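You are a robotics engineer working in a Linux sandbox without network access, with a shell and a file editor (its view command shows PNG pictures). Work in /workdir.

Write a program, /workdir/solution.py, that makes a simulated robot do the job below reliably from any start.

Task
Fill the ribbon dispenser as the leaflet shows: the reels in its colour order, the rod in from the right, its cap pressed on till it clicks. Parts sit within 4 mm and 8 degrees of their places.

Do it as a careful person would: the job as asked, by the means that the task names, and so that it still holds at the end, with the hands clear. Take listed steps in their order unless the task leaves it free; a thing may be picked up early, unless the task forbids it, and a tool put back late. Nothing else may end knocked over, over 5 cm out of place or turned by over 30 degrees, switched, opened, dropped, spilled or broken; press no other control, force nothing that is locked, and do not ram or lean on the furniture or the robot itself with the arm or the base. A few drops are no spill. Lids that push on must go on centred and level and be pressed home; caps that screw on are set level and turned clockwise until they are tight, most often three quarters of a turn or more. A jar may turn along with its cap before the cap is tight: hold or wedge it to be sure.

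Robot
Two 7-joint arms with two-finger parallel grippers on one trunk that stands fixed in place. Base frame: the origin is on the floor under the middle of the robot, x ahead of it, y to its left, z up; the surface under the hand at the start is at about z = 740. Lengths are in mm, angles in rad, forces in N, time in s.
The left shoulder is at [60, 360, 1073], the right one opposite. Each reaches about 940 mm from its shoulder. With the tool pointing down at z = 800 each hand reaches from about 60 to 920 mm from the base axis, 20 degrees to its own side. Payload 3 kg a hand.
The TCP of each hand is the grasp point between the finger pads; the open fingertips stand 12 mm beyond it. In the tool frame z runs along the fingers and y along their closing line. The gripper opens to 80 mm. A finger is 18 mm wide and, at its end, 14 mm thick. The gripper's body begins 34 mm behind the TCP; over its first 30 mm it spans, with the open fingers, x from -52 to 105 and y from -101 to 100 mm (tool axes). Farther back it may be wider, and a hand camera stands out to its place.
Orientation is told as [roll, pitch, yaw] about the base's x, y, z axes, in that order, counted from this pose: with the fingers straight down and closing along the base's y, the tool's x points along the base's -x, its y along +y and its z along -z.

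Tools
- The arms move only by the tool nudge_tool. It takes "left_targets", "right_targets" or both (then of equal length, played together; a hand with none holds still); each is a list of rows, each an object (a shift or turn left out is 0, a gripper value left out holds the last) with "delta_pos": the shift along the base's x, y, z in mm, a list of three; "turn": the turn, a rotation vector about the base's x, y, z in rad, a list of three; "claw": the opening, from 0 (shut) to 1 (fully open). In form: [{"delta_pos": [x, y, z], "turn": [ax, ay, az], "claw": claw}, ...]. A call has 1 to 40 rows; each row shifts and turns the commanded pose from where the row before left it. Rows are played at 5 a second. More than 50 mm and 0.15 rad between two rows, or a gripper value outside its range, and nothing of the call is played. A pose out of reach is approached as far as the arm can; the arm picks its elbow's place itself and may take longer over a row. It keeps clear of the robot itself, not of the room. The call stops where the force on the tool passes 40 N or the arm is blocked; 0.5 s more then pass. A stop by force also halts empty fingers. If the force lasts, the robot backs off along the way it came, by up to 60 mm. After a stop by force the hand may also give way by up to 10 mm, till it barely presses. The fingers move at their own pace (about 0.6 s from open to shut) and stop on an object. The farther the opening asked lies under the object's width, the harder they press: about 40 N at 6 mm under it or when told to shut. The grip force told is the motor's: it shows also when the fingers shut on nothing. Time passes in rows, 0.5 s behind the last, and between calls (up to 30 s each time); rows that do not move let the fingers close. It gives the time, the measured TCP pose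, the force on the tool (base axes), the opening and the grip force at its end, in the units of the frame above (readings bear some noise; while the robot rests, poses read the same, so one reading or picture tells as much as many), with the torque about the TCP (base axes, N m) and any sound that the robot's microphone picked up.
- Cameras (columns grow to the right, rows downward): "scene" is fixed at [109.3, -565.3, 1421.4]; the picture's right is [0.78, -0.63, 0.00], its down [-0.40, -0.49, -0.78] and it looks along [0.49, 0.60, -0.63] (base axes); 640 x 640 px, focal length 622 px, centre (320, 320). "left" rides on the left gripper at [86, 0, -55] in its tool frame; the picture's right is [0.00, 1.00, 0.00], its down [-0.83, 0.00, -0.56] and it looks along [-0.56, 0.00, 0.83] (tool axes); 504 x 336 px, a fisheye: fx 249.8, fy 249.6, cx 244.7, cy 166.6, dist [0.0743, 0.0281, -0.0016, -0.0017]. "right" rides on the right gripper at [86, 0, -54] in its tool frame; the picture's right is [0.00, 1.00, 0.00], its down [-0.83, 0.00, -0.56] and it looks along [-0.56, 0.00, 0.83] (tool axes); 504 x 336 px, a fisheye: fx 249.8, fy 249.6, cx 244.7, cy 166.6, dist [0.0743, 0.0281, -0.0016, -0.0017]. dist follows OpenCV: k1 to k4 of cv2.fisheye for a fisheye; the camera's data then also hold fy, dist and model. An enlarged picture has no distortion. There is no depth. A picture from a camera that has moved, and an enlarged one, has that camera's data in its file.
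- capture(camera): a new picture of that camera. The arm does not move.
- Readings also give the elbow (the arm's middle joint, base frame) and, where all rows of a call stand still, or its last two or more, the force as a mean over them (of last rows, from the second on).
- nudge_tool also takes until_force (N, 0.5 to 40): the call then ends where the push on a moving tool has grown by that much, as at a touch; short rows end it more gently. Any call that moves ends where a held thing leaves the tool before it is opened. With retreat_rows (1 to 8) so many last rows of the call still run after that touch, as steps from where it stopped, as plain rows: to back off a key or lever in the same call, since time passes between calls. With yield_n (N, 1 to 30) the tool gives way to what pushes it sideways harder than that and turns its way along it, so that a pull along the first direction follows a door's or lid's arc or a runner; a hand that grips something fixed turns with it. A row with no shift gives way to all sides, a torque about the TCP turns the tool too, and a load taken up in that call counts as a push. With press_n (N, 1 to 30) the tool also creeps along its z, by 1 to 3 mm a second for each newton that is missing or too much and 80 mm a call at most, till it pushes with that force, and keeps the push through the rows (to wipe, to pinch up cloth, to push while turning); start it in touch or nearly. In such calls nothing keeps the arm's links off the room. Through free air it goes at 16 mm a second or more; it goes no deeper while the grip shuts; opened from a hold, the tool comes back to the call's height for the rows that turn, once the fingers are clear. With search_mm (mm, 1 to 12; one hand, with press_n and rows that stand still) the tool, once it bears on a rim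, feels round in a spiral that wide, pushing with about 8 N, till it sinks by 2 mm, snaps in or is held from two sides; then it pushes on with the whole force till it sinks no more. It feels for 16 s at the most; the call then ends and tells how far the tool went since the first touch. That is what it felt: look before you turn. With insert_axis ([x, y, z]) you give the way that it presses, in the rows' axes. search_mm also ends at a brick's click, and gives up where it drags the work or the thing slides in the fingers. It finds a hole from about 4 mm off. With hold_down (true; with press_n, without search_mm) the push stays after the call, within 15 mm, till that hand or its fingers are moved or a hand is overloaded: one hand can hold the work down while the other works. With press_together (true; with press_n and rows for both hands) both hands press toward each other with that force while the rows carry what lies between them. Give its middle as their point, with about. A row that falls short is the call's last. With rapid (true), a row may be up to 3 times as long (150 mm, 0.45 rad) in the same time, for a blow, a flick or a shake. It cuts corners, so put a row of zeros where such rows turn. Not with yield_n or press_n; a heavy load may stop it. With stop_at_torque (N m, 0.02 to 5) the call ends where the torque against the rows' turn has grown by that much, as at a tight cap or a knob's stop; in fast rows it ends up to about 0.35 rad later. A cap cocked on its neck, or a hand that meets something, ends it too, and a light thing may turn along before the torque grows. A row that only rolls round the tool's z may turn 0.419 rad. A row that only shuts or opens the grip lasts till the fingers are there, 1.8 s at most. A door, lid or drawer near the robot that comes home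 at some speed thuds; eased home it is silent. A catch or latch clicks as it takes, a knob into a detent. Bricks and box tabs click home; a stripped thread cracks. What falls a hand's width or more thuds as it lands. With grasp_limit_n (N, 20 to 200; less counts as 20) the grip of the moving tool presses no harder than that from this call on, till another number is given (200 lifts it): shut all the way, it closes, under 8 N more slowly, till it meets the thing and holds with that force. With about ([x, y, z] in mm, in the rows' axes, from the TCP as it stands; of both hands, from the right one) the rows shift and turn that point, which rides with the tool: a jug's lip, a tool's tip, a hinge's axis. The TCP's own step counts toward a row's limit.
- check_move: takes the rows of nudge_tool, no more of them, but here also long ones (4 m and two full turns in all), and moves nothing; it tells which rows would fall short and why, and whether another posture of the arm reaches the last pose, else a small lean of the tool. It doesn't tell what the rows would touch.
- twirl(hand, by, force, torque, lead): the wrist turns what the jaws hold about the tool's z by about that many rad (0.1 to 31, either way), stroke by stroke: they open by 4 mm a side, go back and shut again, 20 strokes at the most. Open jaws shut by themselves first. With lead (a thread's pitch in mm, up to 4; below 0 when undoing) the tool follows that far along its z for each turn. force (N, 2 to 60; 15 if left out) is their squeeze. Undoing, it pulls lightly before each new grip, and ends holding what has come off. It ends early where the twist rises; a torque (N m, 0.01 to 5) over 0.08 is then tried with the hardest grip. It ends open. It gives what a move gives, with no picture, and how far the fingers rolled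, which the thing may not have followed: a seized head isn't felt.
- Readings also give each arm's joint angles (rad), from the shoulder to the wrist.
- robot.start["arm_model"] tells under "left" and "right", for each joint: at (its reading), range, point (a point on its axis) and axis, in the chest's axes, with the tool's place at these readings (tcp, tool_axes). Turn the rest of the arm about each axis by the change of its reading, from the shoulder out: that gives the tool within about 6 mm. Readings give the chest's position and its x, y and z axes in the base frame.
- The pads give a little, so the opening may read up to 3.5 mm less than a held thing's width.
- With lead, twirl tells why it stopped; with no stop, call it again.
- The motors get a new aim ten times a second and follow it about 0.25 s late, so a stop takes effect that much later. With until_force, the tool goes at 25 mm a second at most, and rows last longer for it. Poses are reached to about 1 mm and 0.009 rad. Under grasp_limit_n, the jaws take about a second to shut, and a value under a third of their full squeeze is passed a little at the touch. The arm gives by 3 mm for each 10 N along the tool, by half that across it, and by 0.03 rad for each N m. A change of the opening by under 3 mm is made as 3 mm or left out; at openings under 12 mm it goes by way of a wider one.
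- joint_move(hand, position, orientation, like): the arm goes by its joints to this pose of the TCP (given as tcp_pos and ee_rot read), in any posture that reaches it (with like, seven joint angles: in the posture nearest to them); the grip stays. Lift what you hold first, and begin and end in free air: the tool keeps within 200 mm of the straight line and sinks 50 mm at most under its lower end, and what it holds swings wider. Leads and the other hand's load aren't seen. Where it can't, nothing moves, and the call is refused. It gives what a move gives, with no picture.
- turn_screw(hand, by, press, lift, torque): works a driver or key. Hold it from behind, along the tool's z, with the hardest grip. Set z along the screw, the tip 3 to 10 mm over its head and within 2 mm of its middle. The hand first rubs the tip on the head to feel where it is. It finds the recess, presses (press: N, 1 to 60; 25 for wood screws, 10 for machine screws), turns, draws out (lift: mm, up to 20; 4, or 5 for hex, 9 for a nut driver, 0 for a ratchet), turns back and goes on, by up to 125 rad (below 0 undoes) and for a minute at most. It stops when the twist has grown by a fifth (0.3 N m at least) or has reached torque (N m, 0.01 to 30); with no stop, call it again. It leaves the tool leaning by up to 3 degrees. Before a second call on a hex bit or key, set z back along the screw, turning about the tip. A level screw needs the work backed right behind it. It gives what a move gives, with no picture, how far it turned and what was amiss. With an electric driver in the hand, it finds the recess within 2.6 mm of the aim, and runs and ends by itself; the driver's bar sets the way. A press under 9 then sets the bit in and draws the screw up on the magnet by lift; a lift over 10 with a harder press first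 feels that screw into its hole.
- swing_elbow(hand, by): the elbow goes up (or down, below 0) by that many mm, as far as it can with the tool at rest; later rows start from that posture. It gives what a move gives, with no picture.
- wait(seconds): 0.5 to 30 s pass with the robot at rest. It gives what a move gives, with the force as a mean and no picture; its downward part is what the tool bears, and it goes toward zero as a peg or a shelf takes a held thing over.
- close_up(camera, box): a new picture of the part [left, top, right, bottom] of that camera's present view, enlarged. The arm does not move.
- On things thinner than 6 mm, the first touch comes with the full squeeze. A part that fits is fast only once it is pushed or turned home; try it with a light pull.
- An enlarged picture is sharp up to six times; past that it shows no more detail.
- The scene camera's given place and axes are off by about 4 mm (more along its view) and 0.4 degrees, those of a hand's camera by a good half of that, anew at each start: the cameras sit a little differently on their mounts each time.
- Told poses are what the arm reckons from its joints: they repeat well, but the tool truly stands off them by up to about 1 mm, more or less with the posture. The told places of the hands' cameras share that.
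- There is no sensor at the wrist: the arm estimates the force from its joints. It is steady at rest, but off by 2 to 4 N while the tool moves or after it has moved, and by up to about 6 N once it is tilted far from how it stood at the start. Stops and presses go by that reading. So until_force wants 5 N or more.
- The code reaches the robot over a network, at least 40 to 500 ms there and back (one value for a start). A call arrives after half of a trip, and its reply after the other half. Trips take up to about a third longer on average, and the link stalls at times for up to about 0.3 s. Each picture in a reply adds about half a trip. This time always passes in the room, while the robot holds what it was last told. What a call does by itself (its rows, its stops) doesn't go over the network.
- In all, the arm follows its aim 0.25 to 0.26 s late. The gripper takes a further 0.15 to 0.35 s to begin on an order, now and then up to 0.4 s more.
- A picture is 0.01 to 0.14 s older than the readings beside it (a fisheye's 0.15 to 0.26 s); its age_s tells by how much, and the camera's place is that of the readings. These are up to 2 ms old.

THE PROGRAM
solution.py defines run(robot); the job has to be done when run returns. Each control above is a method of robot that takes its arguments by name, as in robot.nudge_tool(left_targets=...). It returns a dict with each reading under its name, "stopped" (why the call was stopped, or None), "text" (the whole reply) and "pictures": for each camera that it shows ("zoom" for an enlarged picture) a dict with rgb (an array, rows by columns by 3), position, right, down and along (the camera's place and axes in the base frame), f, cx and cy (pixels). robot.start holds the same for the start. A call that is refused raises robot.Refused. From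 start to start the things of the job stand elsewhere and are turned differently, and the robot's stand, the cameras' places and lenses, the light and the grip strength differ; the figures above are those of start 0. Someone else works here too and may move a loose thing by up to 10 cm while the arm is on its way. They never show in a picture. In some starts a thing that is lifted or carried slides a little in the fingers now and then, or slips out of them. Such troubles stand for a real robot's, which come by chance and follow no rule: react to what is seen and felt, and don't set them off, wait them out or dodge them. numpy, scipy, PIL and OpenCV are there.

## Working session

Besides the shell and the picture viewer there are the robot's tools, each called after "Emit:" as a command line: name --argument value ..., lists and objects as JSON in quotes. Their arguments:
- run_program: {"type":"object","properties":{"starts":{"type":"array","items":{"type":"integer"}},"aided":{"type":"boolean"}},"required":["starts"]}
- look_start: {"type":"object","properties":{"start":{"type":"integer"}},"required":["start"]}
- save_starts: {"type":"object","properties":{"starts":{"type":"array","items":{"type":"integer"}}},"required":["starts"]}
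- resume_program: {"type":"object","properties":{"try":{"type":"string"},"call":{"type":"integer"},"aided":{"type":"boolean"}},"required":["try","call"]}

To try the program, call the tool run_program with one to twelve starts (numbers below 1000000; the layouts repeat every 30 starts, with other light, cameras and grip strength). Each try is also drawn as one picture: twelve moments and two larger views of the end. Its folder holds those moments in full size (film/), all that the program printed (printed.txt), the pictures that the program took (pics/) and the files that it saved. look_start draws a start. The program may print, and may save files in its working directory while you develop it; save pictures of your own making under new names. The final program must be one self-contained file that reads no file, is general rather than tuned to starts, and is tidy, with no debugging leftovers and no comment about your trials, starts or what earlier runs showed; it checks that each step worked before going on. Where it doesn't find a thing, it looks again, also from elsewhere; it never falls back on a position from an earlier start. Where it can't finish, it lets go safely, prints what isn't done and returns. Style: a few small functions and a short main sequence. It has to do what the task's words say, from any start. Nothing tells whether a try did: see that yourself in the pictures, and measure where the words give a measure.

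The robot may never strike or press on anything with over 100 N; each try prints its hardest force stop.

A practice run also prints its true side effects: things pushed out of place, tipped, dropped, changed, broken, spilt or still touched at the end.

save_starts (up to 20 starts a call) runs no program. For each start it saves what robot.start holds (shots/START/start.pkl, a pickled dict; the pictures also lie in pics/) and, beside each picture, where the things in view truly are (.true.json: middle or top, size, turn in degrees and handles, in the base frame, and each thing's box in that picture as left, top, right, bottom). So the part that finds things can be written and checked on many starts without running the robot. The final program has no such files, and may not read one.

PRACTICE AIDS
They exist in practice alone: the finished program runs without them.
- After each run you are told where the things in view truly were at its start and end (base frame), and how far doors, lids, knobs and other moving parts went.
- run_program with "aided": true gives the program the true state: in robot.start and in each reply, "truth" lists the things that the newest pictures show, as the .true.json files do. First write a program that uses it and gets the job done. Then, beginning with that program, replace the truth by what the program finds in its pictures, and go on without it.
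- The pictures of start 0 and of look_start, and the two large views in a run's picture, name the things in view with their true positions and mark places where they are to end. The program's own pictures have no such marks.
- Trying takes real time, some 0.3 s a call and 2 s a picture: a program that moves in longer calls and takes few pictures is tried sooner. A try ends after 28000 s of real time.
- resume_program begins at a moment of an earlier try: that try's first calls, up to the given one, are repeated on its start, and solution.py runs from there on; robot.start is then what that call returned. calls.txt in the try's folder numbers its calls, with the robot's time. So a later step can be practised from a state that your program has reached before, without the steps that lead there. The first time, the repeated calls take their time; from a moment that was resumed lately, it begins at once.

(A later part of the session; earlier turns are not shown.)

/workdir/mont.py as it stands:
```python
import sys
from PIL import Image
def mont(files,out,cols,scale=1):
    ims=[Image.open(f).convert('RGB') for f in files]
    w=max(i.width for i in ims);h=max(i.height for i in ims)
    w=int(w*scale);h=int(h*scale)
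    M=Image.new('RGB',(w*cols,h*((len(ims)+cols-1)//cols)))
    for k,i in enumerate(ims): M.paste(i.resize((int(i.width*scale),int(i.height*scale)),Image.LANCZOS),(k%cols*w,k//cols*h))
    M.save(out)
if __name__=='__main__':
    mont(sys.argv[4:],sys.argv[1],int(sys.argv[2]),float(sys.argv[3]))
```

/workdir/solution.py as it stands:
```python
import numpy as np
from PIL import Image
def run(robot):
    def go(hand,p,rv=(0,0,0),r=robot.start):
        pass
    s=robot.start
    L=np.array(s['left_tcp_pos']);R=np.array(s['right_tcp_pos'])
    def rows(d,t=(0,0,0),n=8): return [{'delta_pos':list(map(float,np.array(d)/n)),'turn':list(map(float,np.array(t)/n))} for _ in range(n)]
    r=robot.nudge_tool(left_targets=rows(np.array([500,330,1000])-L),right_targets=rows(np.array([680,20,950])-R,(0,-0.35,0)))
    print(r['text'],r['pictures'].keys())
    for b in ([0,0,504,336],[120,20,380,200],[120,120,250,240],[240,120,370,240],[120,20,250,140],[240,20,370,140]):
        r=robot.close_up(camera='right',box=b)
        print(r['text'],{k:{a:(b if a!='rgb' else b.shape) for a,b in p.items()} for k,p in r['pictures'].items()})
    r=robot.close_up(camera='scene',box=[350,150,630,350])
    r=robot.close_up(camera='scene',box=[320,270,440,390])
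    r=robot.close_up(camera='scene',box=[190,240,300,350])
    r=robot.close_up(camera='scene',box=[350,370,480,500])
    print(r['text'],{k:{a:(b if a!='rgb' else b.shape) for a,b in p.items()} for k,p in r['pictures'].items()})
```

```bash
cd /workdir; ls runs/004_start0 runs/004_start0/*; head -30 runs/004_start0/printed.txt; cat runs/004_start0/calls.txt
```

```text
runs/004_start0/calls.txt
runs/004_start0/film.png
runs/004_start0/printed.txt
runs/004_start0/solution.py

runs/004_start0:
calls.txt
film
film.png
pics
printed.txt
solution.py

runs/004_start0/film:
00_0s.png
01_0s.png
02_0s.png
03_0s.png
04_0s.png
05_0s.png
06_4s.png
07_4s.png
08_4s.png
09_4s.png
10_4s.png
11_4s.png

runs/004_start0/pics:
000_left.json
000_left.png
000_right.json
000_right.png
000_scene.json
000_scene.png
002_zoom.json
002_zoom.png
003_zoom.json
003_zoom.png
004_zoom.json
004_zoom.png
005_zoom.json
005_zoom.png
006_zoom.json
006_zoom.png
007_zoom.json
007_zoom.png
008_zoom.json
008_zoom.png
009_zoom.json
009_zoom.png
010_zoom.json
010_zoom.png
011_zoom.json
011_zoom.png
t: 2.3
left_tcp_pos: [500.1, 330.1, 1000.0]
left_ee_rot: [0.0, 0.0, 0.002]
left_contact_force: [-0.4, -0.6, 0.4]
left_moment: [0.16, -0.11, 0.04]
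left_finger_gap: 80.0
left_grasp_force: 0.1
left_joint angles: [0.021, -0.223, 0.047, 2.517, 0.014, 0.848, 0.061]
left_elbow: [69.9, 355.9, 1399.2]
right_tcp_pos: [679.2, 20.0, 950.4]
right_ee_rot: [0.002, -0.349, 0.004]
right_contact_force: [-1.2, 0.1, 1.1]
right_moment: [-0.02, 0.22, -0.06]
right_finger_gap: 80.0
right_grasp_force: 0.1
right_joint angles: [0.515, 0.543, 0.065, 1.707, -0.374, 0.625, 0.836]
right_elbow: [261.0, -240.0, 1301.1]
left joints allow a turn about the tool's z of: [3.84, -2.094]
right joints allow a turn about the tool's z of: [1.92, -4.887]
chest position: [0.5, 0.3, 1073.1]
chest axes: [[1.0, 0.0001, -0.0001], [-0.0001, 1.0, -0.0001], [0.0001, 0.0001, 1.0]] dict_keys([])
0.64 times; it has an f, cx and cy of its own {'zoom': {'position': array([580.1,  19.3, 972.1]), 'right': array([-4.8e-03,  1.0e+00, -1.0e-04]), 'down': array([0.5834, 0.0029, 0.8121]), 'along': array([ 0.8121,  0.0039, -0.5835]), 'f': 160.1, 'cx': 239.0, 'cy': 249.9, 'age_s': 0.2, 'rgb': (504, 504, 3)}}
1.64 times; it has an f, cx and cy of its own {'zoom': {'position': array([581.2,  19.2, 972.4]), 'right': array([-4.7e-03,  1.0e+00,  6.0e-04]), 'down': array([0.5832, 0.0022, 0.8123]), 'along': array([ 0.8123,  0.0042, -0.5832]), 'f': 409.8, 'cx': 239.9, 'cy': 365.2, 'age_s': 0.207, 'rgb': (504, 504, 3)}}
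3.56 times; it has an f, cx and cy of its own {'zoom': {'position': array([581.1,  19. , 972.4]), 'right': array([-4.5e-03,  1.0e+00,  6.0e-04]), 'down': array([0.5834, 0.0021, 0.8122]), 'along': array([ 0.8122,  0.004 , -0.5834]), 'f': 888.5, 'cx': 484.7, 'cy': 198.4, 'age_s': 0.214, 'rgb': (504, 504, 3)}}
3.55 times; it has an f, cx and cy of its own {'zoom': {'position': array([581.2,  19.1, 972.3]), 'right': array([-4.5e-03,  1.0e+00,  6.0e-04]), 'down': array([0.5835, 0.0021, 0.8121]), 'along': array([ 0.8121,  0.0039, -0.5835]), 'f': 887.7, 'cx': 16.8, 'cy': 198.5, 'age_s': 0.198, 'rgb': (504, 504, 3)}}
3.31 times; it has an f, cx and cy of its own {'zoom': {'position': array([581.1,  19. , 972.3]), 'right': array([-4.4e-03,  1.0e+00,  6.0e-04]), 'down': array([0.5834, 0.0021, 0.8122]), 'along': array([ 0.8122,  0.0039, -0.5834]), 'f': 827.1, 'cx': 484.4, 'cy': 581.0, 'age_s': 0.228, 'rgb': (504, 504, 3)}}
3.31 times; it has an f, cx and cy of its own {'zoom': {'position': array([581.1,  19. , 972.3]), 'right': array([-4.5e-03,  1.0e+00,  5.0e-04]), 'down': array([0.5835, 0.0021, 0.8121]), 'along': array([ 0.8121,  0.0039, -0.5835]), 'f': 826.4, 'cx': 16.8, 'cy': 580.9, 'age_s': 0.202, 'rgb': (504, 504, 3)}}
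4.92 times; it has an f, cx and cy of its own {'zoom': {'position': array([ 109.3, -565.3, 1421.4]), 'right': array([ 0.7755, -0.6313,  0.    ]), 'down': array([-0.397 , -0.4877, -0.7775]), 'along': array([ 0.4908,  0.603 , -0.6289]), 'f': 3063.2, 'cx': -147.7, 'cy': -246.2, 'age_s': 0.072, 'rgb': (640, 640, 3)}}
1 2.3 s nudge_tool
2 2.4 s close_up
3 2.6 s close_up
4 2.7 s close_up
5 2.9 s close_up
6 3.0 s close_up
7 3.1 s close_up
8 3.3 s close_up
9 3.5 s close_up
10 3.6 s close_up
11 3.7 s close_up
```

```bash
cd /workdir; python3 mont.py v/m.png 3 1 runs/004_start0/pics/00{2,3,4,5,6,7}_zoom.png;  python3 mont.py v/m2.png 2 1 runs/004_start0/pics/0{08,09,10,11}_zoom.png
```

```text
(no output)
```

View /workdir/v/m.png

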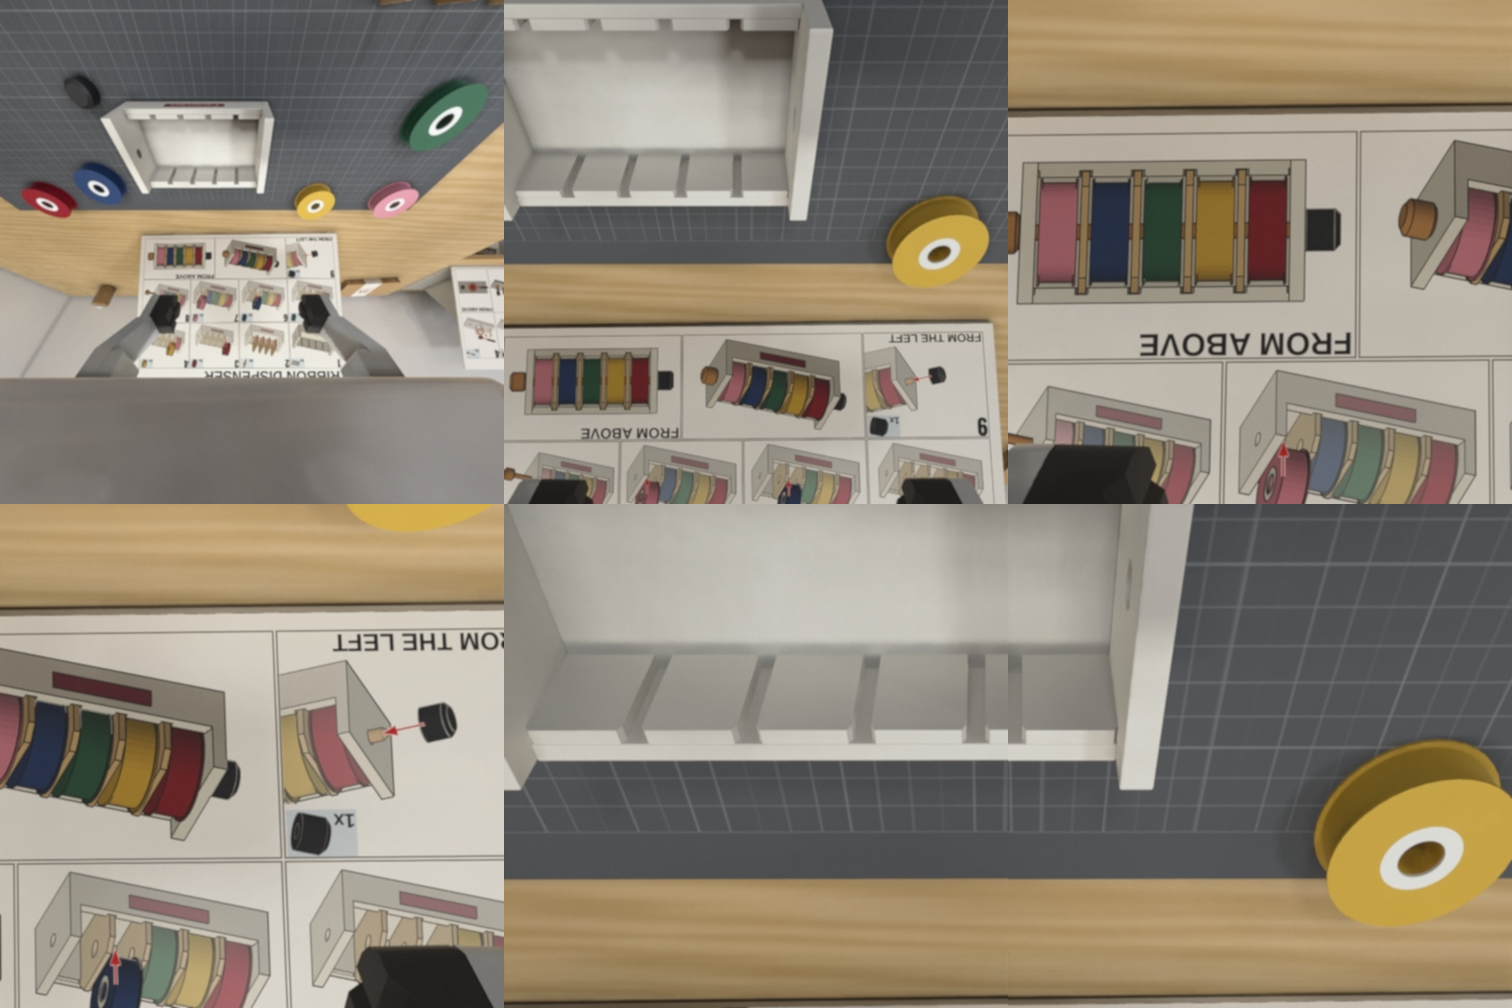

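View /workdir/v/m2.png

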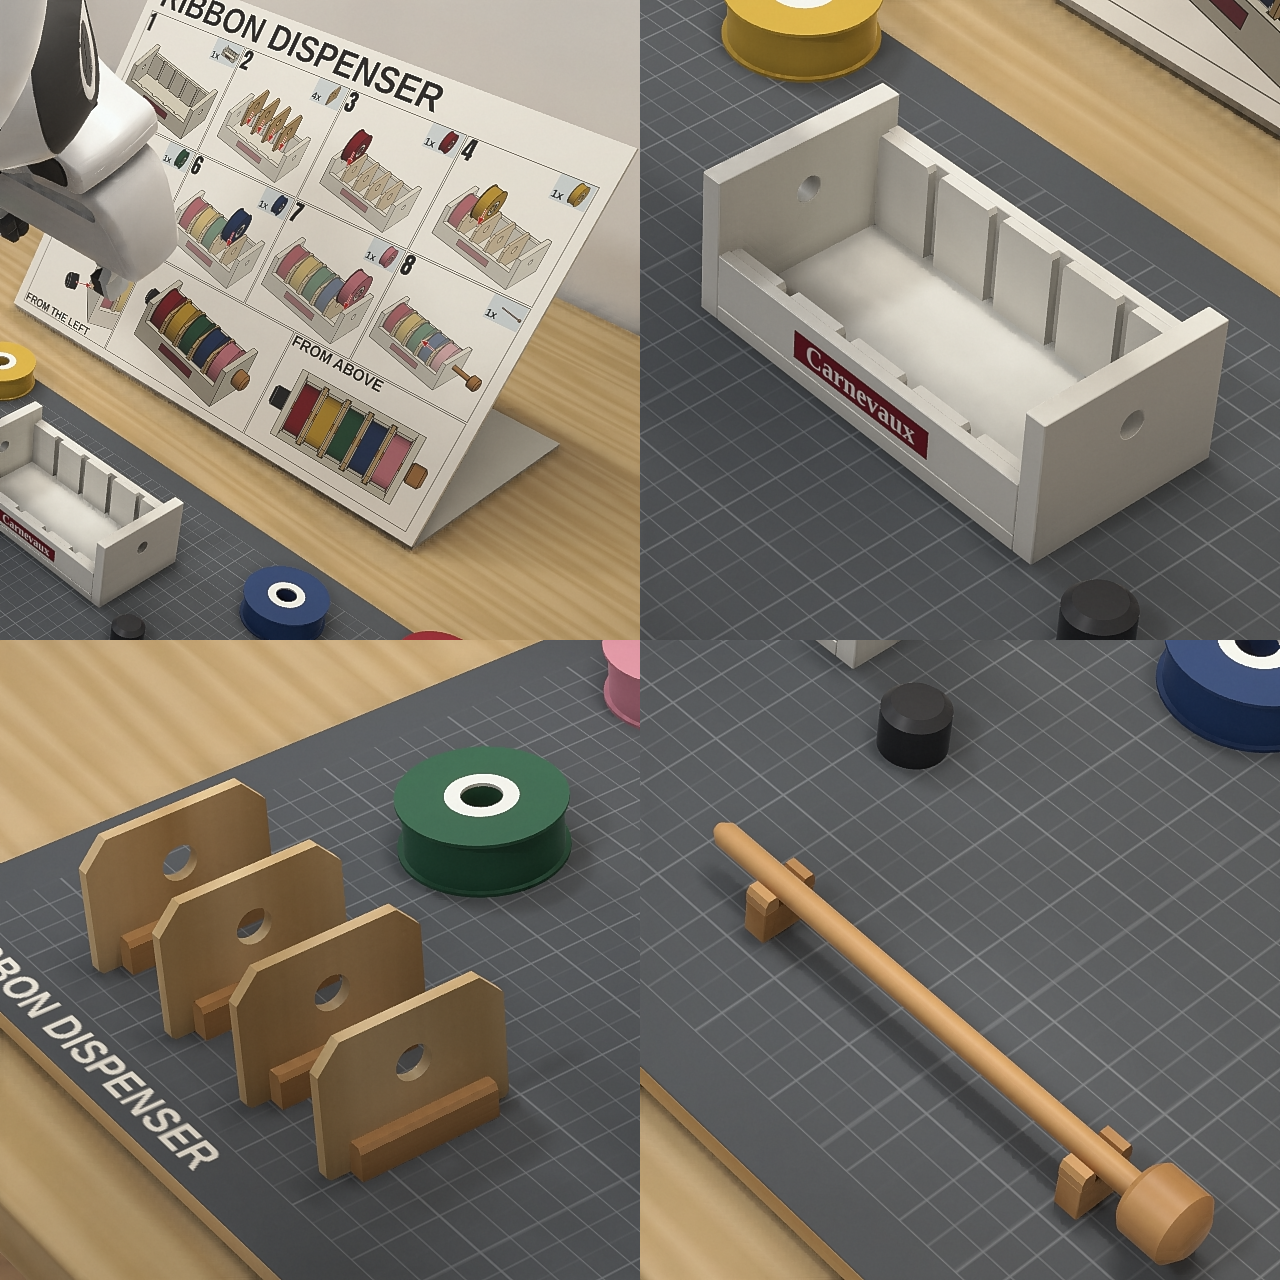

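View /workdir/runs/004_start0/film.png

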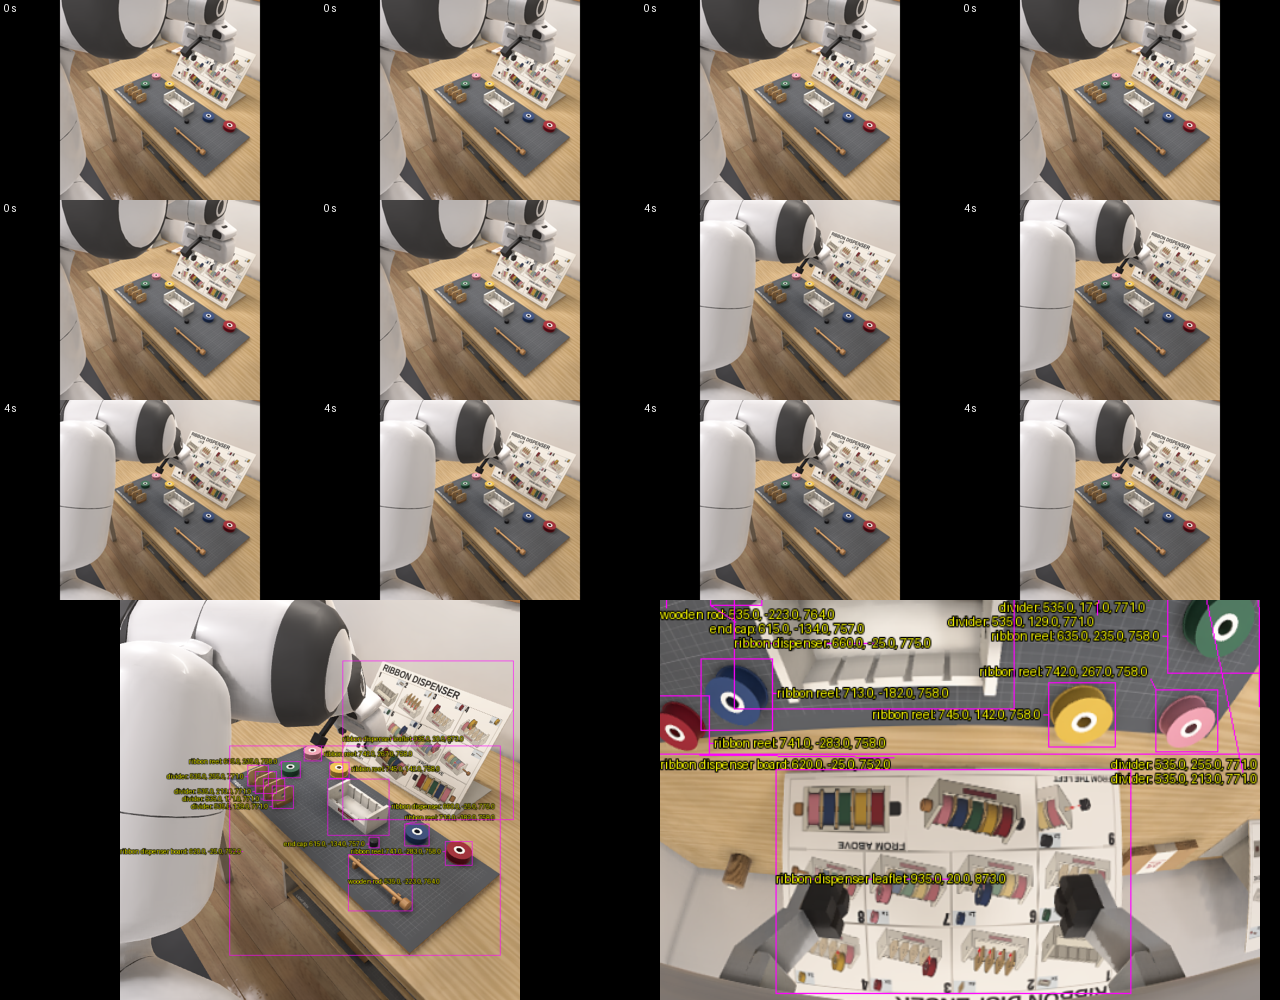

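```bash
cd /workdir; cat > lib0.py <<'E'
import numpy as np, pickle
from scipy.spatial.transform import Rotation as Rot
DOWN=np.diag([-1.,1.,-1.])
def rot(x=0,y=0,z=0): return Rot.from_euler('xyz',[x,y,z],degrees=True).as_matrix()
def V(*a): return np.array(a,float)
def fish(cam,P):
    q=(np.atleast_2d(P)-cam['position'])@np.array([cam['right'],cam['down'],cam['along']]).T
    if cam.get('model')!='fisheye': return q[:,:2]/q[:,2:]*cam['f']+[cam['cx'],cam['cy']]
    r=np.hypot(q[:,0],q[:,1])+1e-9; th=np.arctan2(r,q[:,2]); k=cam['dist']
    d=th*(1+k[0]*th**2+k[1]*th**4+k[2]*th**6+k[3]*th**8)
    return np.c_[q[:,0]/r*d*cam['f']+cam['cx'],q[:,1]/r*d*cam['fy']+cam['cy']]
class Bot:
    def __init__(s,robot):
        s.r=robot; s.last=robot.start; s.saved={}
        s.lens={}
        for h in('left','right'):
            s.lens[h]=dict(f=249.8,fy=249.6,cx=244.7,cy=166.6,dist=[0.0743,0.0281,-0.0016,-0.0017],model='fisheye')
    def pose(s,h):
        return np.array(s.last[h+'_tcp_pos']),Rot.from_euler('xyz',s.last[h+'_ee_rot']).as_matrix()@DOWN
    def rows(s,h,p,R,n=None,speed=35,claw=None):
        p0,R0=s.pose(h)
        d=np.zeros(3) if p is None else np.array(p)-p0
        w=np.zeros(3) if R is None else Rot.from_matrix(R@R0.T).as_rotvec()
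        if n is None: return max(1,int(np.ceil(max(np.linalg.norm(d)/speed,np.linalg.norm(w)/0.12))))
        out=[{'delta_pos':(d/n).tolist(),'turn':(w/n).tolist()} for _ in range(n)]
        if claw is not None: out[0]['claw']=claw/80
        return out
    def go(s,h,p=None,R=None,claw=None,speed=35,rest=2,say=True,**kw):
        n=s.rows(h,p,R,None,speed)
        rows=s.rows(h,p,R,n,speed,claw)+[{} for _ in range(rest)]
        rows=[r if r else {'delta_pos':[0,0,0]} for r in rows]
        s.last=s.r.nudge_tool(**{h+'_targets':rows},**kw)
        if say: s.say(h,p)
        return s.last
    def say(s,h,p=None):
        l=s.last
        print(h,'t',l['t'],'aim',None if p is None else np.round(p,1),'at',l[h+'_tcp_pos'],l[h+'_ee_rot'],'F',l[h+'_contact_force'],'gap',l[h+'_finger_gap'],l[h+'_grasp_force'],'STOP '+l['stopped'] if l['stopped'] else '', l.get('sound',''))
    def cam(s,h):
        p,R=s.pose(h)
        return dict(position=p+R@V(86,0,-54.5),right=R@V(0,1,0),down=R@V(-.8264,0,-.563),along=R@V(-.563,0,.8264),**s.lens[h])
    def zoom(s,h,P,half,name=None):
        c=s.cam(h) if h!='scene' else s.r.start['pictures']['scene']
        u=fish(c,P)[0]; d=np.linalg.norm(P-c['position']); w=half/d*c['f']
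        W,H=(504,336) if h!='scene' else (640,640)
        b=[max(0,u[0]-w),max(0,u[1]-w),min(W,u[0]+w),min(H,u[1]+w)]
        r=s.r.close_up(camera=h,box=[int(round(x)) for x in b])
        pic=r['pictures']['zoom']; pic['truth']=r.get('truth')
        return pic
    def aim(s,h,P,R,dist):
        "put the camera dist from P, looking at it a little above the picture's middle"
        d=R@V(-.35,0,.937)
        return s.go(h,P-d*dist-R@V(86,0,-54.5),R)
def truth(r,name): return [t for t in r['truth'] if t['name']==name]
E
cat > e1.py <<'E'
def run(robot):
    b=Bot(robot)
    B=V(660,-25,775)
    b.go('left',V(500,330,1000))
    for R in (rot(),rot(y=20),rot(z=90),rot(z=-90),rot(y=35,z=-90),rot(y=-15)):
        b.aim('right',B,R@DOWN,190)
        b.zoom('right',B,90)
    b.go('right',V(550,-250,950),DOWN)
    for P,R,h in ((V(535,-223,764),rot(),100),(V(535,-223,764),rot(z=90),100),(V(615,-134,757),rot(),35),(V(615,-134,757),rot(y=-30),35),(V(713,-182,758),rot(),45),(V(713,-182,758),rot(y=-30),45)):
        b.aim('right',P,R@DOWN,190)
        b.zoom('right',P,h)
    b.go('right',V(550,-250,950),DOWN)
    for P,R,h in ((V(535,192,771),rot(),90),(V(535,255,771),rot(y=-30,z=-90),50)):
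        b.aim('left',P,R@DOWN,190)
        b.zoom('left',P,h)
    b.go('left',V(550,100,950),rot(z=-90)@DOWN,claw=20)
    b.go('right',V(550,-200,950),rot(y=-55,z=90)@DOWN)
    r=robot.capture(camera='right')
    b.zoom('right',V(550,100,990),120)
    b.go('left',V(550,100,950),rot(z=0)@DOWN,claw=20)
    b.zoom('right',V(550,100,990),120)
    b.zoom('right',V(550,100,965),50)
    print(b.last['text'],b.last.keys())
E
cat lib0.py e1.py > solution.py
```

```text
(no output)
```

Emit:
run_program --starts '[0]'

```text
start 0: the program crashed; ended at 36 s after 35 calls; force stops 0; side effects: none; picture: runs/005_start0/film.png
truly, at the start (base frame, mm): divider middle [535.0, 255.0, 771.0], turned -90.0 degrees; divider middle [535.0, 213.0, 771.0], turned -90.0 degrees; divider middle [535.0, 171.0, 771.0], turned -90.0 degrees; divider middle [535.0, 129.0, 771.0], turned -90.0 degrees; ribbon reel middle [741.0, -283.0, 758.0], turned 152.0 degrees; ribbon reel middle [745.0, 142.0, 758.0], turned 136.0 degrees; ribbon reel middle [635.0, 235.0, 758.0], turned -90.0 degrees; ribbon reel middle [713.0, -182.0, 758.0], turned -3.0 degrees; ribbon reel middle [742.0, 267.0, 758.0], turned -56.0 degrees; wooden rod middle [535.0, -223.0, 764.0], turned -85.0 degrees; end cap middle [615.0, -134.0, 757.0], turned 65.0 degrees; ribbon dispenser middle [660.0, -25.0, 775.0], turned -90.0 degrees; ribbon dispenser board middle [620.0, -25.0, 752.0], turned -90.0 degrees; ribbon dispenser leaflet middle [935.0, 20.0, 873.0], turned -89.0 degrees
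truly, at the end (base frame, mm): divider middle [535.0, 255.0, 771.0], turned -90.0 degrees; divider middle [535.0, 213.0, 771.0], turned -90.0 degrees; divider middle [535.0, 171.0, 771.0], turned -90.0 degrees; divider middle [535.0, 129.0, 771.0], turned -90.0 degrees; ribbon reel middle [741.0, -283.0, 758.0], turned 152.0 degrees; ribbon reel middle [745.0, 142.0, 758.0], turned 136.0 degrees; ribbon reel middle [635.0, 235.0, 758.0], turned -90.0 degrees; ribbon reel middle [713.0, -182.0, 758.0], turned -3.0 degrees; ribbon reel middle [742.0, 267.0, 758.0], turned -56.0 degrees; wooden rod middle [535.0, -223.0, 764.0], turned -85.0 degrees; end cap middle [615.0, -134.0, 757.0], turned 65.0 degrees; ribbon dispenser middle [660.0, -25.0, 775.0], turned -90.0 degrees; ribbon dispenser board middle [620.0, -25.0, 752.0], turned -90.0 degrees; ribbon dispenser leaflet middle [935.0, 20.0, 873.0], turned -89.0 degrees
ght t 16.9 aim [660.  -44.5 898.5] at [658.6, -44.3, 898.8] [0.0, 0.002, -1.574] F [0.2, 0.6, 0.0] gap 80.0 0.0  
right t 18.4 aim [ 660.  -111.8  865. ] at [657.9, -73.5, 884.6] [0.001, 0.26, -1.579] F [-0.3, 1.7, -0.3] gap 80.0 0.0  
right t 19.3 aim [646.9 -25.  899.4] at [656.2, -71.9, 884.6] [0.007, 0.253, -1.578] F [-0.4, 1.8, 0.0] gap 80.0 0.0  
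right t 20.2 aim [ 550. -250.  950.] at [655.5, -72.5, 885.7] [0.007, 0.253, -1.576] F [-0.3, 2.1, -0.1] gap 80.0 0.1  
right t 21.0 aim [ 554.5 -223.   887.5] at [654.1, -72.8, 885.7] [0.007, 0.253, -1.567] F [-1.0, 1.8, 0.1] gap 80.0 0.1  
right t 22.0 aim [ 535.  -203.5  887.5] at [653.0, -72.7, 885.4] [0.014, 0.248, -1.567] F [-1.6, 2.5, -0.2] gap 80.0 0.0  
right t 22.9 aim [ 634.5 -134.   880.5] at [652.1, -73.0, 885.3] [0.014, 0.248, -1.567] F [-1.5, 2.8, -0.6] gap 80.0 0.0  
right t 23.9 aim [ 570.1 -134.   873.7] at [650.6, -72.8, 885.7] [0.021, 0.243, -1.555] F [-1.8, 3.0, 0.1] gap 80.0 0.1  
right t 24.8 aim [ 732.5 -182.   881.5] at [650.5, -72.8, 885.7] [0.021, 0.241, -1.555] F [-1.8, 3.0, 0.1] gap 80.0 0.1  
right t 25.7 aim [ 668.1 -182.   874.7] at [648.4, -73.2, 885.5] [0.03, 0.227, -1.548] F [-1.6, 2.7, -0.1] gap 80.0 0.1  
right t 26.7 aim [ 550. -250.  950.] at [648.4, -73.1, 885.5] [0.028, 0.227, -1.548] F [-1.7, 2.8, -0.2] gap 80.0 0.0  
left t 28.9 aim [554.5 192.  894.5] at [554.5, 192.0, 893.8] [0.0, 0.0, 0.002] F [-0.2, 0.9, -0.7] gap 80.0 0.1  
left t 32.8 aim [535.  299.9 887.7] at [534.2, 299.7, 888.8] [-0.004, -0.52, -1.571] F [1.8, -1.9, 1.9] gap 80.0 0.1  
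left t 35.1 aim [550. 100. 950.] at [550.3, 99.6, 949.8] [0.007, 0.002, -1.573] F [-0.9, -0.3, 0.1] gap 20.5 0.0  
right t 35.9 aim [ 550. -200.  950.] at [647.8, -72.9, 885.7] [0.037, 0.228, -1.539] F [-2.9, 3.1, -0.5] gap 80.0 0.0  
Traceback (most recent call last):
  File "solution.py", line 72, in run
    b.zoom('right',V(550,100,990),120)
    ~~~~~~^^^^^^^^^^^^^^^^^^^^^^^^^^^^
  File "solution.py", line 46, in zoom
    r=s.r.close_up(camera=h,box=[int(round(x)) for x in b])
Refused: -17 is not a number from 0 to 336
```

```bash
cd /workdir; cat runs/005_start0/printed.txt | head -12;  ls runs/005_start0/pics/
```

```text
left t 1.6 aim [ 500.  330. 1000.] at [500.0, 330.7, 1000.1] [0.0, 0.0, 0.002] F [1.3, -0.7, 0.6] gap 80.0 0.1  
right t 4.2 aim [679.5 -25.  898.5] at [679.4, -25.1, 898.3] [0.0, 0.0, 0.0] F [-0.7, 1.4, -0.1] gap 80.0 0.1  
right t 6.4 aim [720.6 -25.  884.4] at [718.9, -26.2, 884.7] [0.002, 0.347, 0.003] F [-0.8, -0.3, 1.9] gap 80.0 0.0  
right t 10.3 aim [660.   -5.5 898.5] at [661.7, -3.7, 898.4] [0.0, 0.002, 1.573] F [-0.2, 0.3, 0.8] gap 80.0 0.2  
right t 16.9 aim [660.  -44.5 898.5] at [658.6, -44.3, 898.8] [0.0, 0.002, -1.574] F [0.2, 0.6, 0.0] gap 80.0 0.0  
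right t 18.4 aim [ 660.  -111.8  865. ] at [657.9, -73.5, 884.6] [0.001, 0.26, -1.579] F [-0.3, 1.7, -0.3] gap 80.0 0.0  
right t 19.3 aim [646.9 -25.  899.4] at [656.2, -71.9, 884.6] [0.007, 0.253, -1.578] F [-0.4, 1.8, 0.0] gap 80.0 0.0  
right t 20.2 aim [ 550. -250.  950.] at [655.5, -72.5, 885.7] [0.007, 0.253, -1.576] F [-0.3, 2.1, -0.1] gap 80.0 0.1  
right t 21.0 aim [ 554.5 -223.   887.5] at [654.1, -72.8, 885.7] [0.007, 0.253, -1.567] F [-1.0, 1.8, 0.1] gap 80.0 0.1  
right t 22.0 aim [ 535.  -203.5  887.5] at [653.0, -72.7, 885.4] [0.014, 0.248, -1.567] F [-1.6, 2.5, -0.2] gap 80.0 0.0  
right t 22.9 aim [ 634.5 -134.   880.5] at [652.1, -73.0, 885.3] [0.014, 0.248, -1.567] F [-1.5, 2.8, -0.6] gap 80.0 0.0  
right t 23.9 aim [ 570.1 -134.   873.7] at [650.6, -72.8, 885.7] [0.021, 0.243, -1.555] F [-1.8, 3.0, 0.1] gap 80.0 0.1  
000_left.json
000_left.png
000_right.json
000_right.png
000_scene.json
000_scene.png
003_zoom.json
003_zoom.png
006_zoom.json
006_zoom.png
008_zoom.json
008_zoom.png
011_zoom.json
011_zoom.png
013_zoom.json
013_zoom.png
015_zoom.json
015_zoom.png
018_zoom.json
018_zoom.png
021_zoom.json
021_zoom.png
023_zoom.json
023_zoom.png
025_zoom.json
025_zoom.png
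027_zoom.json
027_zoom.png
029_zoom.json
029_zoom.png
033_zoom.json
033_zoom.png
035_zoom.json
035_zoom.png
039_right.json
039_right.png
```

View /workdir/runs/005_start0/film.png

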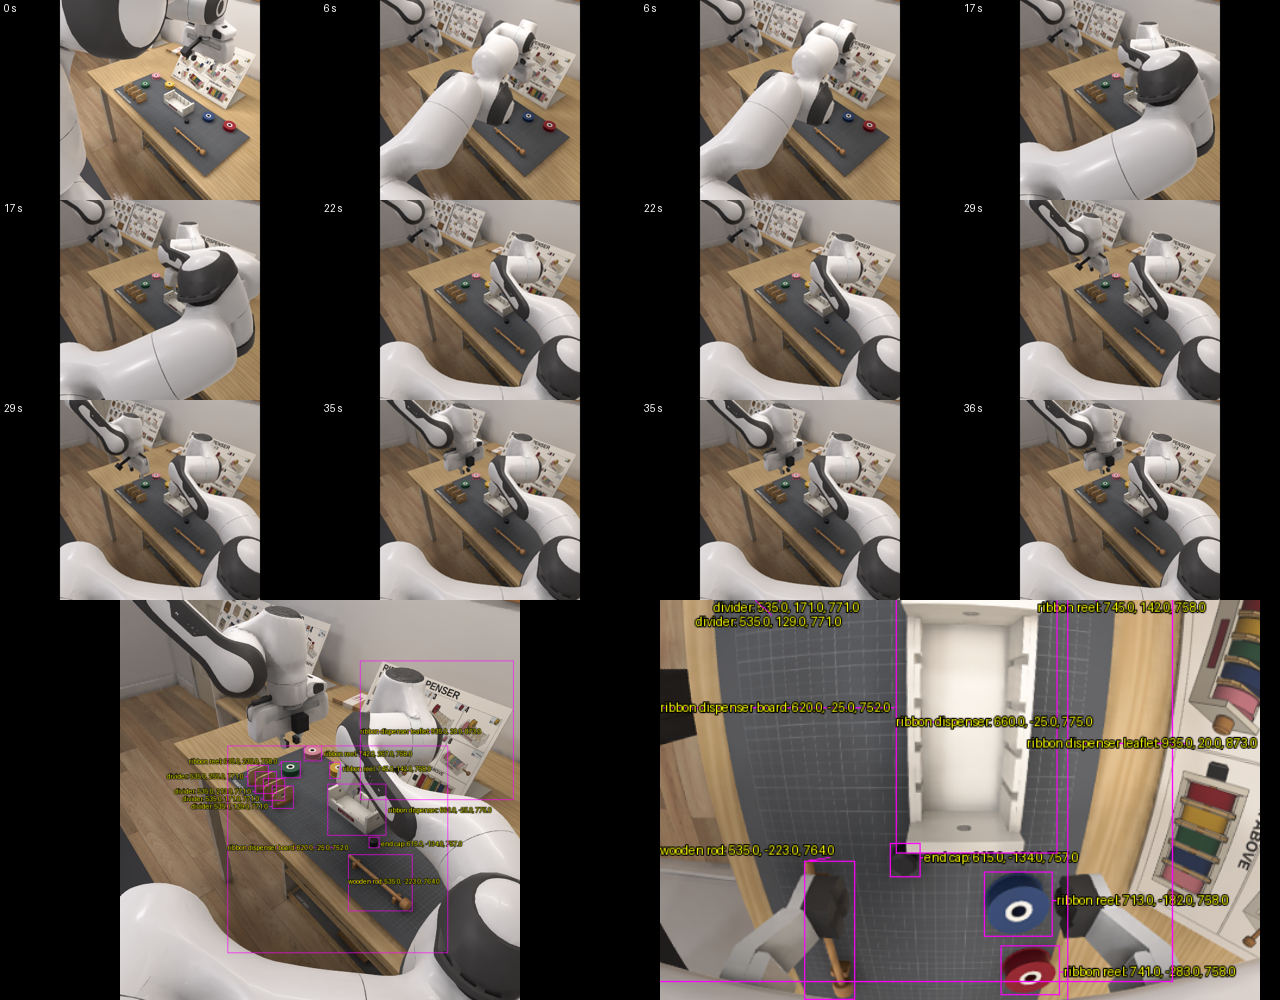

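```bash
cd /workdir; head -14 runs/005_start0/calls.txt; cat > e1.py <<'E'
def run(robot):
    b=Bot(robot)
    print(b.last['text'])
    r=b.go('right',V(550,-250,950),DOWN)
    print(r['text'],[k for k in r])
    r=robot.check_move(right_targets=b.rows('right',V(550,-250,950),DOWN,5))
    print(r)
    r=robot.swing_elbow(hand='right',by=300); b.last=r
    print(r['text'])
    r=b.go('right',V(550,-250,950),DOWN)
    print(r['text'])
E
cat lib0.py e1.py > solution.py
```

```text
1 1.6 s nudge_tool
2 4.2 s nudge_tool
3 4.3 s close_up
4 6.4 s nudge_tool
5 6.5 s close_up
6 10.3 s nudge_tool
7 10.4 s close_up
8 16.9 s nudge_tool
9 16.9 s close_up
10 18.4 s nudge_tool
11 18.5 s close_up
12 19.3 s nudge_tool
13 19.4 s close_up
14 20.2 s nudge_tool
```

Emit:
resume_program --try "runs/005_start0" --call 10

```text
start 0: the program ran to its end; ended at 21 s after 4 calls; force stops 0; side effects: none; picture: runs/006_start0/film.png
truly, at the start (base frame, mm): divider middle [535.0, 255.0, 771.0], turned -90.0 degrees; divider middle [535.0, 213.0, 771.0], turned -90.0 degrees; divider middle [535.0, 171.0, 771.0], turned -90.0 degrees; divider middle [535.0, 129.0, 771.0], turned -90.0 degrees; ribbon reel middle [741.0, -283.0, 758.0], turned 152.0 degrees; ribbon reel middle [745.0, 142.0, 758.0], turned 136.0 degrees; ribbon reel middle [635.0, 235.0, 758.0], turned -90.0 degrees; ribbon reel middle [713.0, -182.0, 758.0], turned -3.0 degrees; ribbon reel middle [742.0, 267.0, 758.0], turned -56.0 degrees; wooden rod middle [535.0, -223.0, 764.0], turned -85.0 degrees; end cap middle [615.0, -134.0, 757.0], turned 65.0 degrees; ribbon dispenser middle [660.0, -25.0, 775.0], turned -90.0 degrees; ribbon dispenser board middle [620.0, -25.0, 752.0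], turned -90.0 degrees; ribbon dispenser leaflet middle [935.0, 20.0, 873.0], turned -89.0 degrees
truly, at the end (base frame, mm): divider middle [535.0, 255.0, 771.0], turned -90.0 degrees; divider middle [535.0, 213.0, 771.0], turned -90.0 degrees; divider middle [535.0, 171.0, 771.0], turned -90.0 degrees; divider middle [535.0, 129.0, 771.0], turned -90.0 degrees; ribbon reel middle [741.0, -283.0, 758.0], turned 152.0 degrees; ribbon reel middle [745.0, 142.0, 758.0], turned 136.0 degrees; ribbon reel middle [635.0, 235.0, 758.0], turned -90.0 degrees; ribbon reel middle [713.0, -182.0, 758.0], turned -3.0 degrees; ribbon reel middle [742.0, 267.0, 758.0], turned -56.0 degrees; wooden rod middle [535.0, -223.0, 764.0], turned -85.0 degrees; end cap middle [615.0, -134.0, 757.0], turned 65.0 degrees; ribbon dispenser middle [660.0, -25.0, 775.0], turned -90.0 degrees; ribbon dispenser board middle [620.0, -25.0, 752.0], turned -90.0 degrees; ribbon dispenser leaflet middle [935.0, 20.0, 873.0], turned -89.0 degrees
right_tcp_pos', 'right_ee_rot', 'right_contact_force', 'right_moment', 'right_finger_gap', 'right_grasp_force', 'right_joint angles', 'right_elbow', 'right hand out of reach, approached as far as the arm can', "right joints allow a turn about the tool's z of", 'chest position', 'chest axes', 'pictures']
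{'stopped': None, 'text': 'right hand would fall short: row 1, 2, 3, 4, 5 (row 1: joint 2, 7 at its end (1 is at the shoulder); short by 41.0 mm and 0.314 rad; another posture of the arm reaches the last pose)', 'right hand would fall short': 'row 1, 2, 3, 4, 5 (row 1: joint 2, 7 at its end (1 is at the shoulder); short by 41.0 mm and 0.314 rad; another posture of the arm reaches the last pose)', 'pictures': {}}
t: 20.2
left_tcp_pos: [500.5, 330.2, 1000.1]
left_ee_rot: [0.0, 0.0, 0.002]
left_contact_force: [0.5, -0.3, 0.7]
left_moment: [0.07, -0.09, 0.03]
left_finger_gap: 80.0
left_grasp_force: 0.1
left_joint angles: [0.021, -0.222, 0.047, 2.515, 0.014, 0.848, 0.059]
left_elbow: [70.9, 355.9, 1399.2]
right_tcp_pos: [657.2, -73.5, 884.8]
right_ee_rot: [0.0, 0.258, -1.579]
right_contact_force: [-0.3, 1.8, 0.4]
right_moment: [-0.16, 0.08, 0.04]
right_finger_gap: 80.0
right_grasp_force: 0.1
right_joint angles: [-0.688, 1.667, 1.62, 1.758, -1.532, 1.41, -3.646]
right_elbow: [355.9, -496.2, 1046.9]
right hand out of reach, approached as far as the arm can: row 1
chest position: [0.3, 0.1, 1073.1]
chest axes: [[1.0, 0.0, 0.0], [0.0, 1.0, 0.0], [0.0, 0.0, 1.0]]
right t 21.0 aim [ 550. -250.  950.] at [655.8, -73.7, 884.5] [0.0, 0.258, -1.578] F [-1.8, 1.2, 0.7] gap 80.0 0.1  
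t: 21.0
left_tcp_pos: [500.5, 330.3, 1000.1]
left_ee_rot: [0.0, 0.0, 0.002]
left_contact_force: [0.0, -0.5, 0.5]
left_moment: [0.1, -0.15, 0.02]
left_finger_gap: 80.0
left_grasp_force: 0.1
left_joint angles: [0.021, -0.222, 0.047, 2.515, 0.014, 0.848, 0.059]
left_elbow: [70.9, 355.9, 1399.2]
right_tcp_pos: [655.8, -73.7, 884.5]
right_ee_rot: [0.0, 0.258, -1.578]
right_contact_force: [-1.8, 1.2, 0.7]
right_moment: [-0.18, -0.25, 0.06]
right_finger_gap: 80.0
right_grasp_force: 0.1
right_joint angles: [-0.688, 1.717, 1.655, 1.763, -1.576, 1.454, -3.643]
right_elbow: [355.0, -496.1, 1033.9]
right hand out of reach, approached as far as the arm can: row 1 (row 1: joint 2, 7 at its end (1 is at the shoulder); short by 14.0 mm and 0.105 rad)
right joints allow a turn about the tool's z of: [5.585, 0.0]
chest position: [0.3, 0.1, 1073.1]
chest axes: [[1.0, 0.0, 0.0], [0.0, 1.0, 0.0], [0.0, 0.0, 1.0]]
```

```bash
cd /workdir; cat > e1.py <<'E'
def run(robot):
    b=Bot(robot)
    B=V(660,-25,775)
    b.go('left',V(500,330,1000))
    for R in (rot(),rot(y=20),rot(z=90),rot(y=-15),rot(z=-90),rot(y=-35,z=-90)):
        b.aim('right',B,R@DOWN,190)
        b.zoom('right',B,90)
    b.go('right',V(550,-250,950),DOWN)
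    for P,R,h in ((V(535,-223,764),rot(),100),(V(535,-223,764),rot(z=90),100),(V(615,-134,757),rot(),35),(V(615,-134,757),rot(y=-30),35),(V(713,-182,758),rot(),45),(V(713,-182,758),rot(y=-30),45)):
        b.aim('right',P,R@DOWN,190)
        b.zoom('right',P,h)
    b.go('right',V(550,-250,950),DOWN)
    for P,R,h in ((V(535,192,771),rot(),90),(V(535,255,771),rot(y=-30,z=-90),50)):
        b.aim('left',P,R@DOWN,190)
        b.zoom('left',P,h)
    b.go('left',V(550,100,950),rot(z=-90)@DOWN,claw=20)
    b.go('right',V(550,-100,950),rot(y=-65,z=90)@DOWN)
    r=robot.capture(camera='right')
    b.zoom('right',V(550,100,990),120)
    b.go('left',V(550,100,950),rot(z=0)@DOWN,claw=20)
    b.zoom('right',V(550,100,990),120)
    b.zoom('right',V(550,100,965),50)
    print(b.last['text'],b.last.keys())
E
cat lib0.py e1.py > solution.py
```

```text
(no output)
```

Emit:
run_program --starts '[0]' --aided true

```text
start 0: the program ran to its end; ended at 60 s after 38 calls; force stops 0; side effects: none; picture: runs/007_start0/film.png
truly, at the start (base frame, mm): divider middle [535.0, 255.0, 771.0], turned -90.0 degrees; divider middle [535.0, 213.0, 771.0], turned -90.0 degrees; divider middle [535.0, 171.0, 771.0], turned -90.0 degrees; divider middle [535.0, 129.0, 771.0], turned -90.0 degrees; ribbon reel middle [741.0, -283.0, 758.0], turned 152.0 degrees; ribbon reel middle [745.0, 142.0, 758.0], turned 136.0 degrees; ribbon reel middle [635.0, 235.0, 758.0], turned -90.0 degrees; ribbon reel middle [713.0, -182.0, 758.0], turned -3.0 degrees; ribbon reel middle [742.0, 267.0, 758.0], turned -56.0 degrees; wooden rod middle [535.0, -223.0, 764.0], turned -85.0 degrees; end cap middle [615.0, -134.0, 757.0], turned 65.0 degrees; ribbon dispenser middle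 [660.0, -25.0, 775.0], turned -90.0 degrees; ribbon dispenser board middle [620.0, -25.0, 752.0], turned -90.0 degrees; ribbon dispenser leaflet middle [935.0, 20.0, 873.0], turned -89.0 degrees
truly, at the end (base frame, mm): divider middle [535.0, 255.0, 771.0], turned -90.0 degrees; divider middle [535.0, 213.0, 771.0], turned -90.0 degrees; divider middle [535.0, 171.0, 771.0], turned -90.0 degrees; divider middle [535.0, 129.0, 771.0], turned -90.0 degrees; ribbon reel middle [741.0, -283.0, 758.0], turned 152.0 degrees; ribbon reel middle [745.0, 142.0, 758.0], turned 136.0 degrees; ribbon reel middle [635.0, 235.0, 758.0], turned -90.0 degrees; ribbon reel middle [713.0, -182.0, 758.0], turned -3.0 degrees; ribbon reel middle [742.0, 267.0, 758.0], turned -56.0 degrees; wooden rod middle [535.0, -223.0, 764.0], turned -85.0 degrees; end cap middle [615.0, -134.0, 757.0], turned 65.0 degrees; ribbon dispenser middle [660.0, -25.0, 775.0], turned -90.0 degrees; ribbon dispenser board middle [620.0, -25.0, 752.0], turned -90.0 degrees; ribbon dispenser leaflet middle [935.0, 20.0, 873.0], turned -89.0 degrees
80.0 0.1  
right t 33.9 aim [ 634.5 -134.   880.5] at [634.7, -133.7, 880.7] [0.005, 0.002, 0.004] F [-1.1, 0.6, 0.3] gap 80.0 0.0  
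right t 36.0 aim [ 570.1 -134.   873.7] at [570.4, -134.3, 873.5] [-0.001, -0.525, 0.0] F [-1.5, 1.2, 0.5] gap 80.0 0.1  
right t 38.1 aim [ 732.5 -182.   881.5] at [732.2, -181.6, 881.1] [0.001, 0.0, -0.002] F [-2.0, 1.3, -0.4] gap 80.0 0.0  
right t 40.3 aim [ 668.1 -182.   874.7] at [668.0, -182.4, 875.2] [0.0, -0.524, 0.0] F [-2.1, 1.4, 0.8] gap 80.0 0.1  
right t 42.4 aim [ 550. -250.  950.] at [550.0, -250.0, 949.9] [0.002, -0.003, 0.0] F [-1.8, 1.7, -0.8] gap 80.0 0.0  
left t 44.6 aim [554.5 192.  894.5] at [554.6, 191.6, 894.3] [0.0, 0.0, 0.002] F [-1.0, -0.7, 0.3] gap 80.0 0.2  
left t 48.6 aim [535.  299.9 887.7] at [535.3, 299.6, 887.1] [0.003, -0.526, -1.574] F [0.3, -1.1, 1.7] gap 80.0 0.0  
left t 50.9 aim [550. 100. 950.] at [550.1, 100.1, 949.7] [0.0, 0.005, -1.571] F [0.0, -0.3, 0.2] gap 20.5 0.1  
right t 55.1 aim [ 550. -100.  950.] at [550.4, -99.6, 949.9] [0.005, -1.133, 1.564] F [-5.1, 2.6, 0.8] gap 80.0 0.0  
left t 59.2 aim [550. 100. 950.] at [550.0, 100.4, 950.1] [-0.002, -0.007, 0.0] F [-0.8, -0.2, 0.8] gap 20.5 0.1  
t: 59.2
left_tcp_pos: [550.0, 100.4, 950.1]
left_ee_rot: [-0.002, -0.007, 0.0]
left_contact_force: [-0.8, -0.2, 0.8]
left_mean force: [-0.73, -0.12, 0.83]
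left_moment: [0.19, -0.04, 0.1]
left_finger_gap: 20.5
left_grasp_force: 0.1
left_joint angles: [0.195, 0.18, 0.295, 2.183, -0.077, 0.78, 0.541]
left_elbow: [187.0, 310.0, 1369.9]
right_tcp_pos: [550.3, -99.6, 950.0]
right_ee_rot: [0.005, -1.133, 1.564]
right_contact_force: [-5.0, 2.6, 0.8]
right_mean force: [-5.04, 2.61, 0.86]
right_moment: [-0.29, 0.02, -0.7]
right_finger_gap: 80.0
right_grasp_force: 0.1
right_joint angles: [1.075, 0.358, -0.894, 2.283, 1.63, 1.321, -2.442]
right_elbow: [192.0, -251.0, 1350.7]
left joints allow a turn about the tool's z of: [4.712, -1.571]
chest position: [0.3, 0.1, 1073.1]
chest axes: [[1.0, 0.0, 0.0], [0.0, 1.0, 0.0], [0.0, 0.0, 1.0]] dict_keys(['stopped', 'text', 't', 'left_tcp_pos', 'left_ee_rot', 'left_contact_force', 'left_mean force', 'left_moment', 'left_finger_gap', 'left_grasp_force', 'left_joint angles', 'left_elbow', 'right_tcp_pos', 'right_ee_rot', 'right_contact_force', 'right_mean force', 'right_moment', 'right_finger_gap', 'right_grasp_force', 'right_joint angles', 'right_elbow', "left joints allow a turn about the tool's z of", 'chest position', 'chest axes', 'truth', 'pictures'])
```

```bash
cd /workdir; F=($(ls runs/007_start0/pics/*.png | grep -v 000_)); echo ${F[@]##*/}; python3 mont.py v/m.png 3 1 ${F[@]:0:6}; python3 mont.py v/m2.png 3 1 ${F[@]:6:6};  python3 mont.py v/m3.png 3 1 ${F[@]:12:6}
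```

```text
003_zoom.png 006_zoom.png 008_zoom.png 011_zoom.png 013_zoom.png 016_zoom.png 020_zoom.png 022_zoom.png 025_zoom.png 027_zoom.png 029_zoom.png 032_zoom.png 035_zoom.png 038_zoom.png 042_right.png 043_zoom.png 045_zoom.png 046_zoom.png
```

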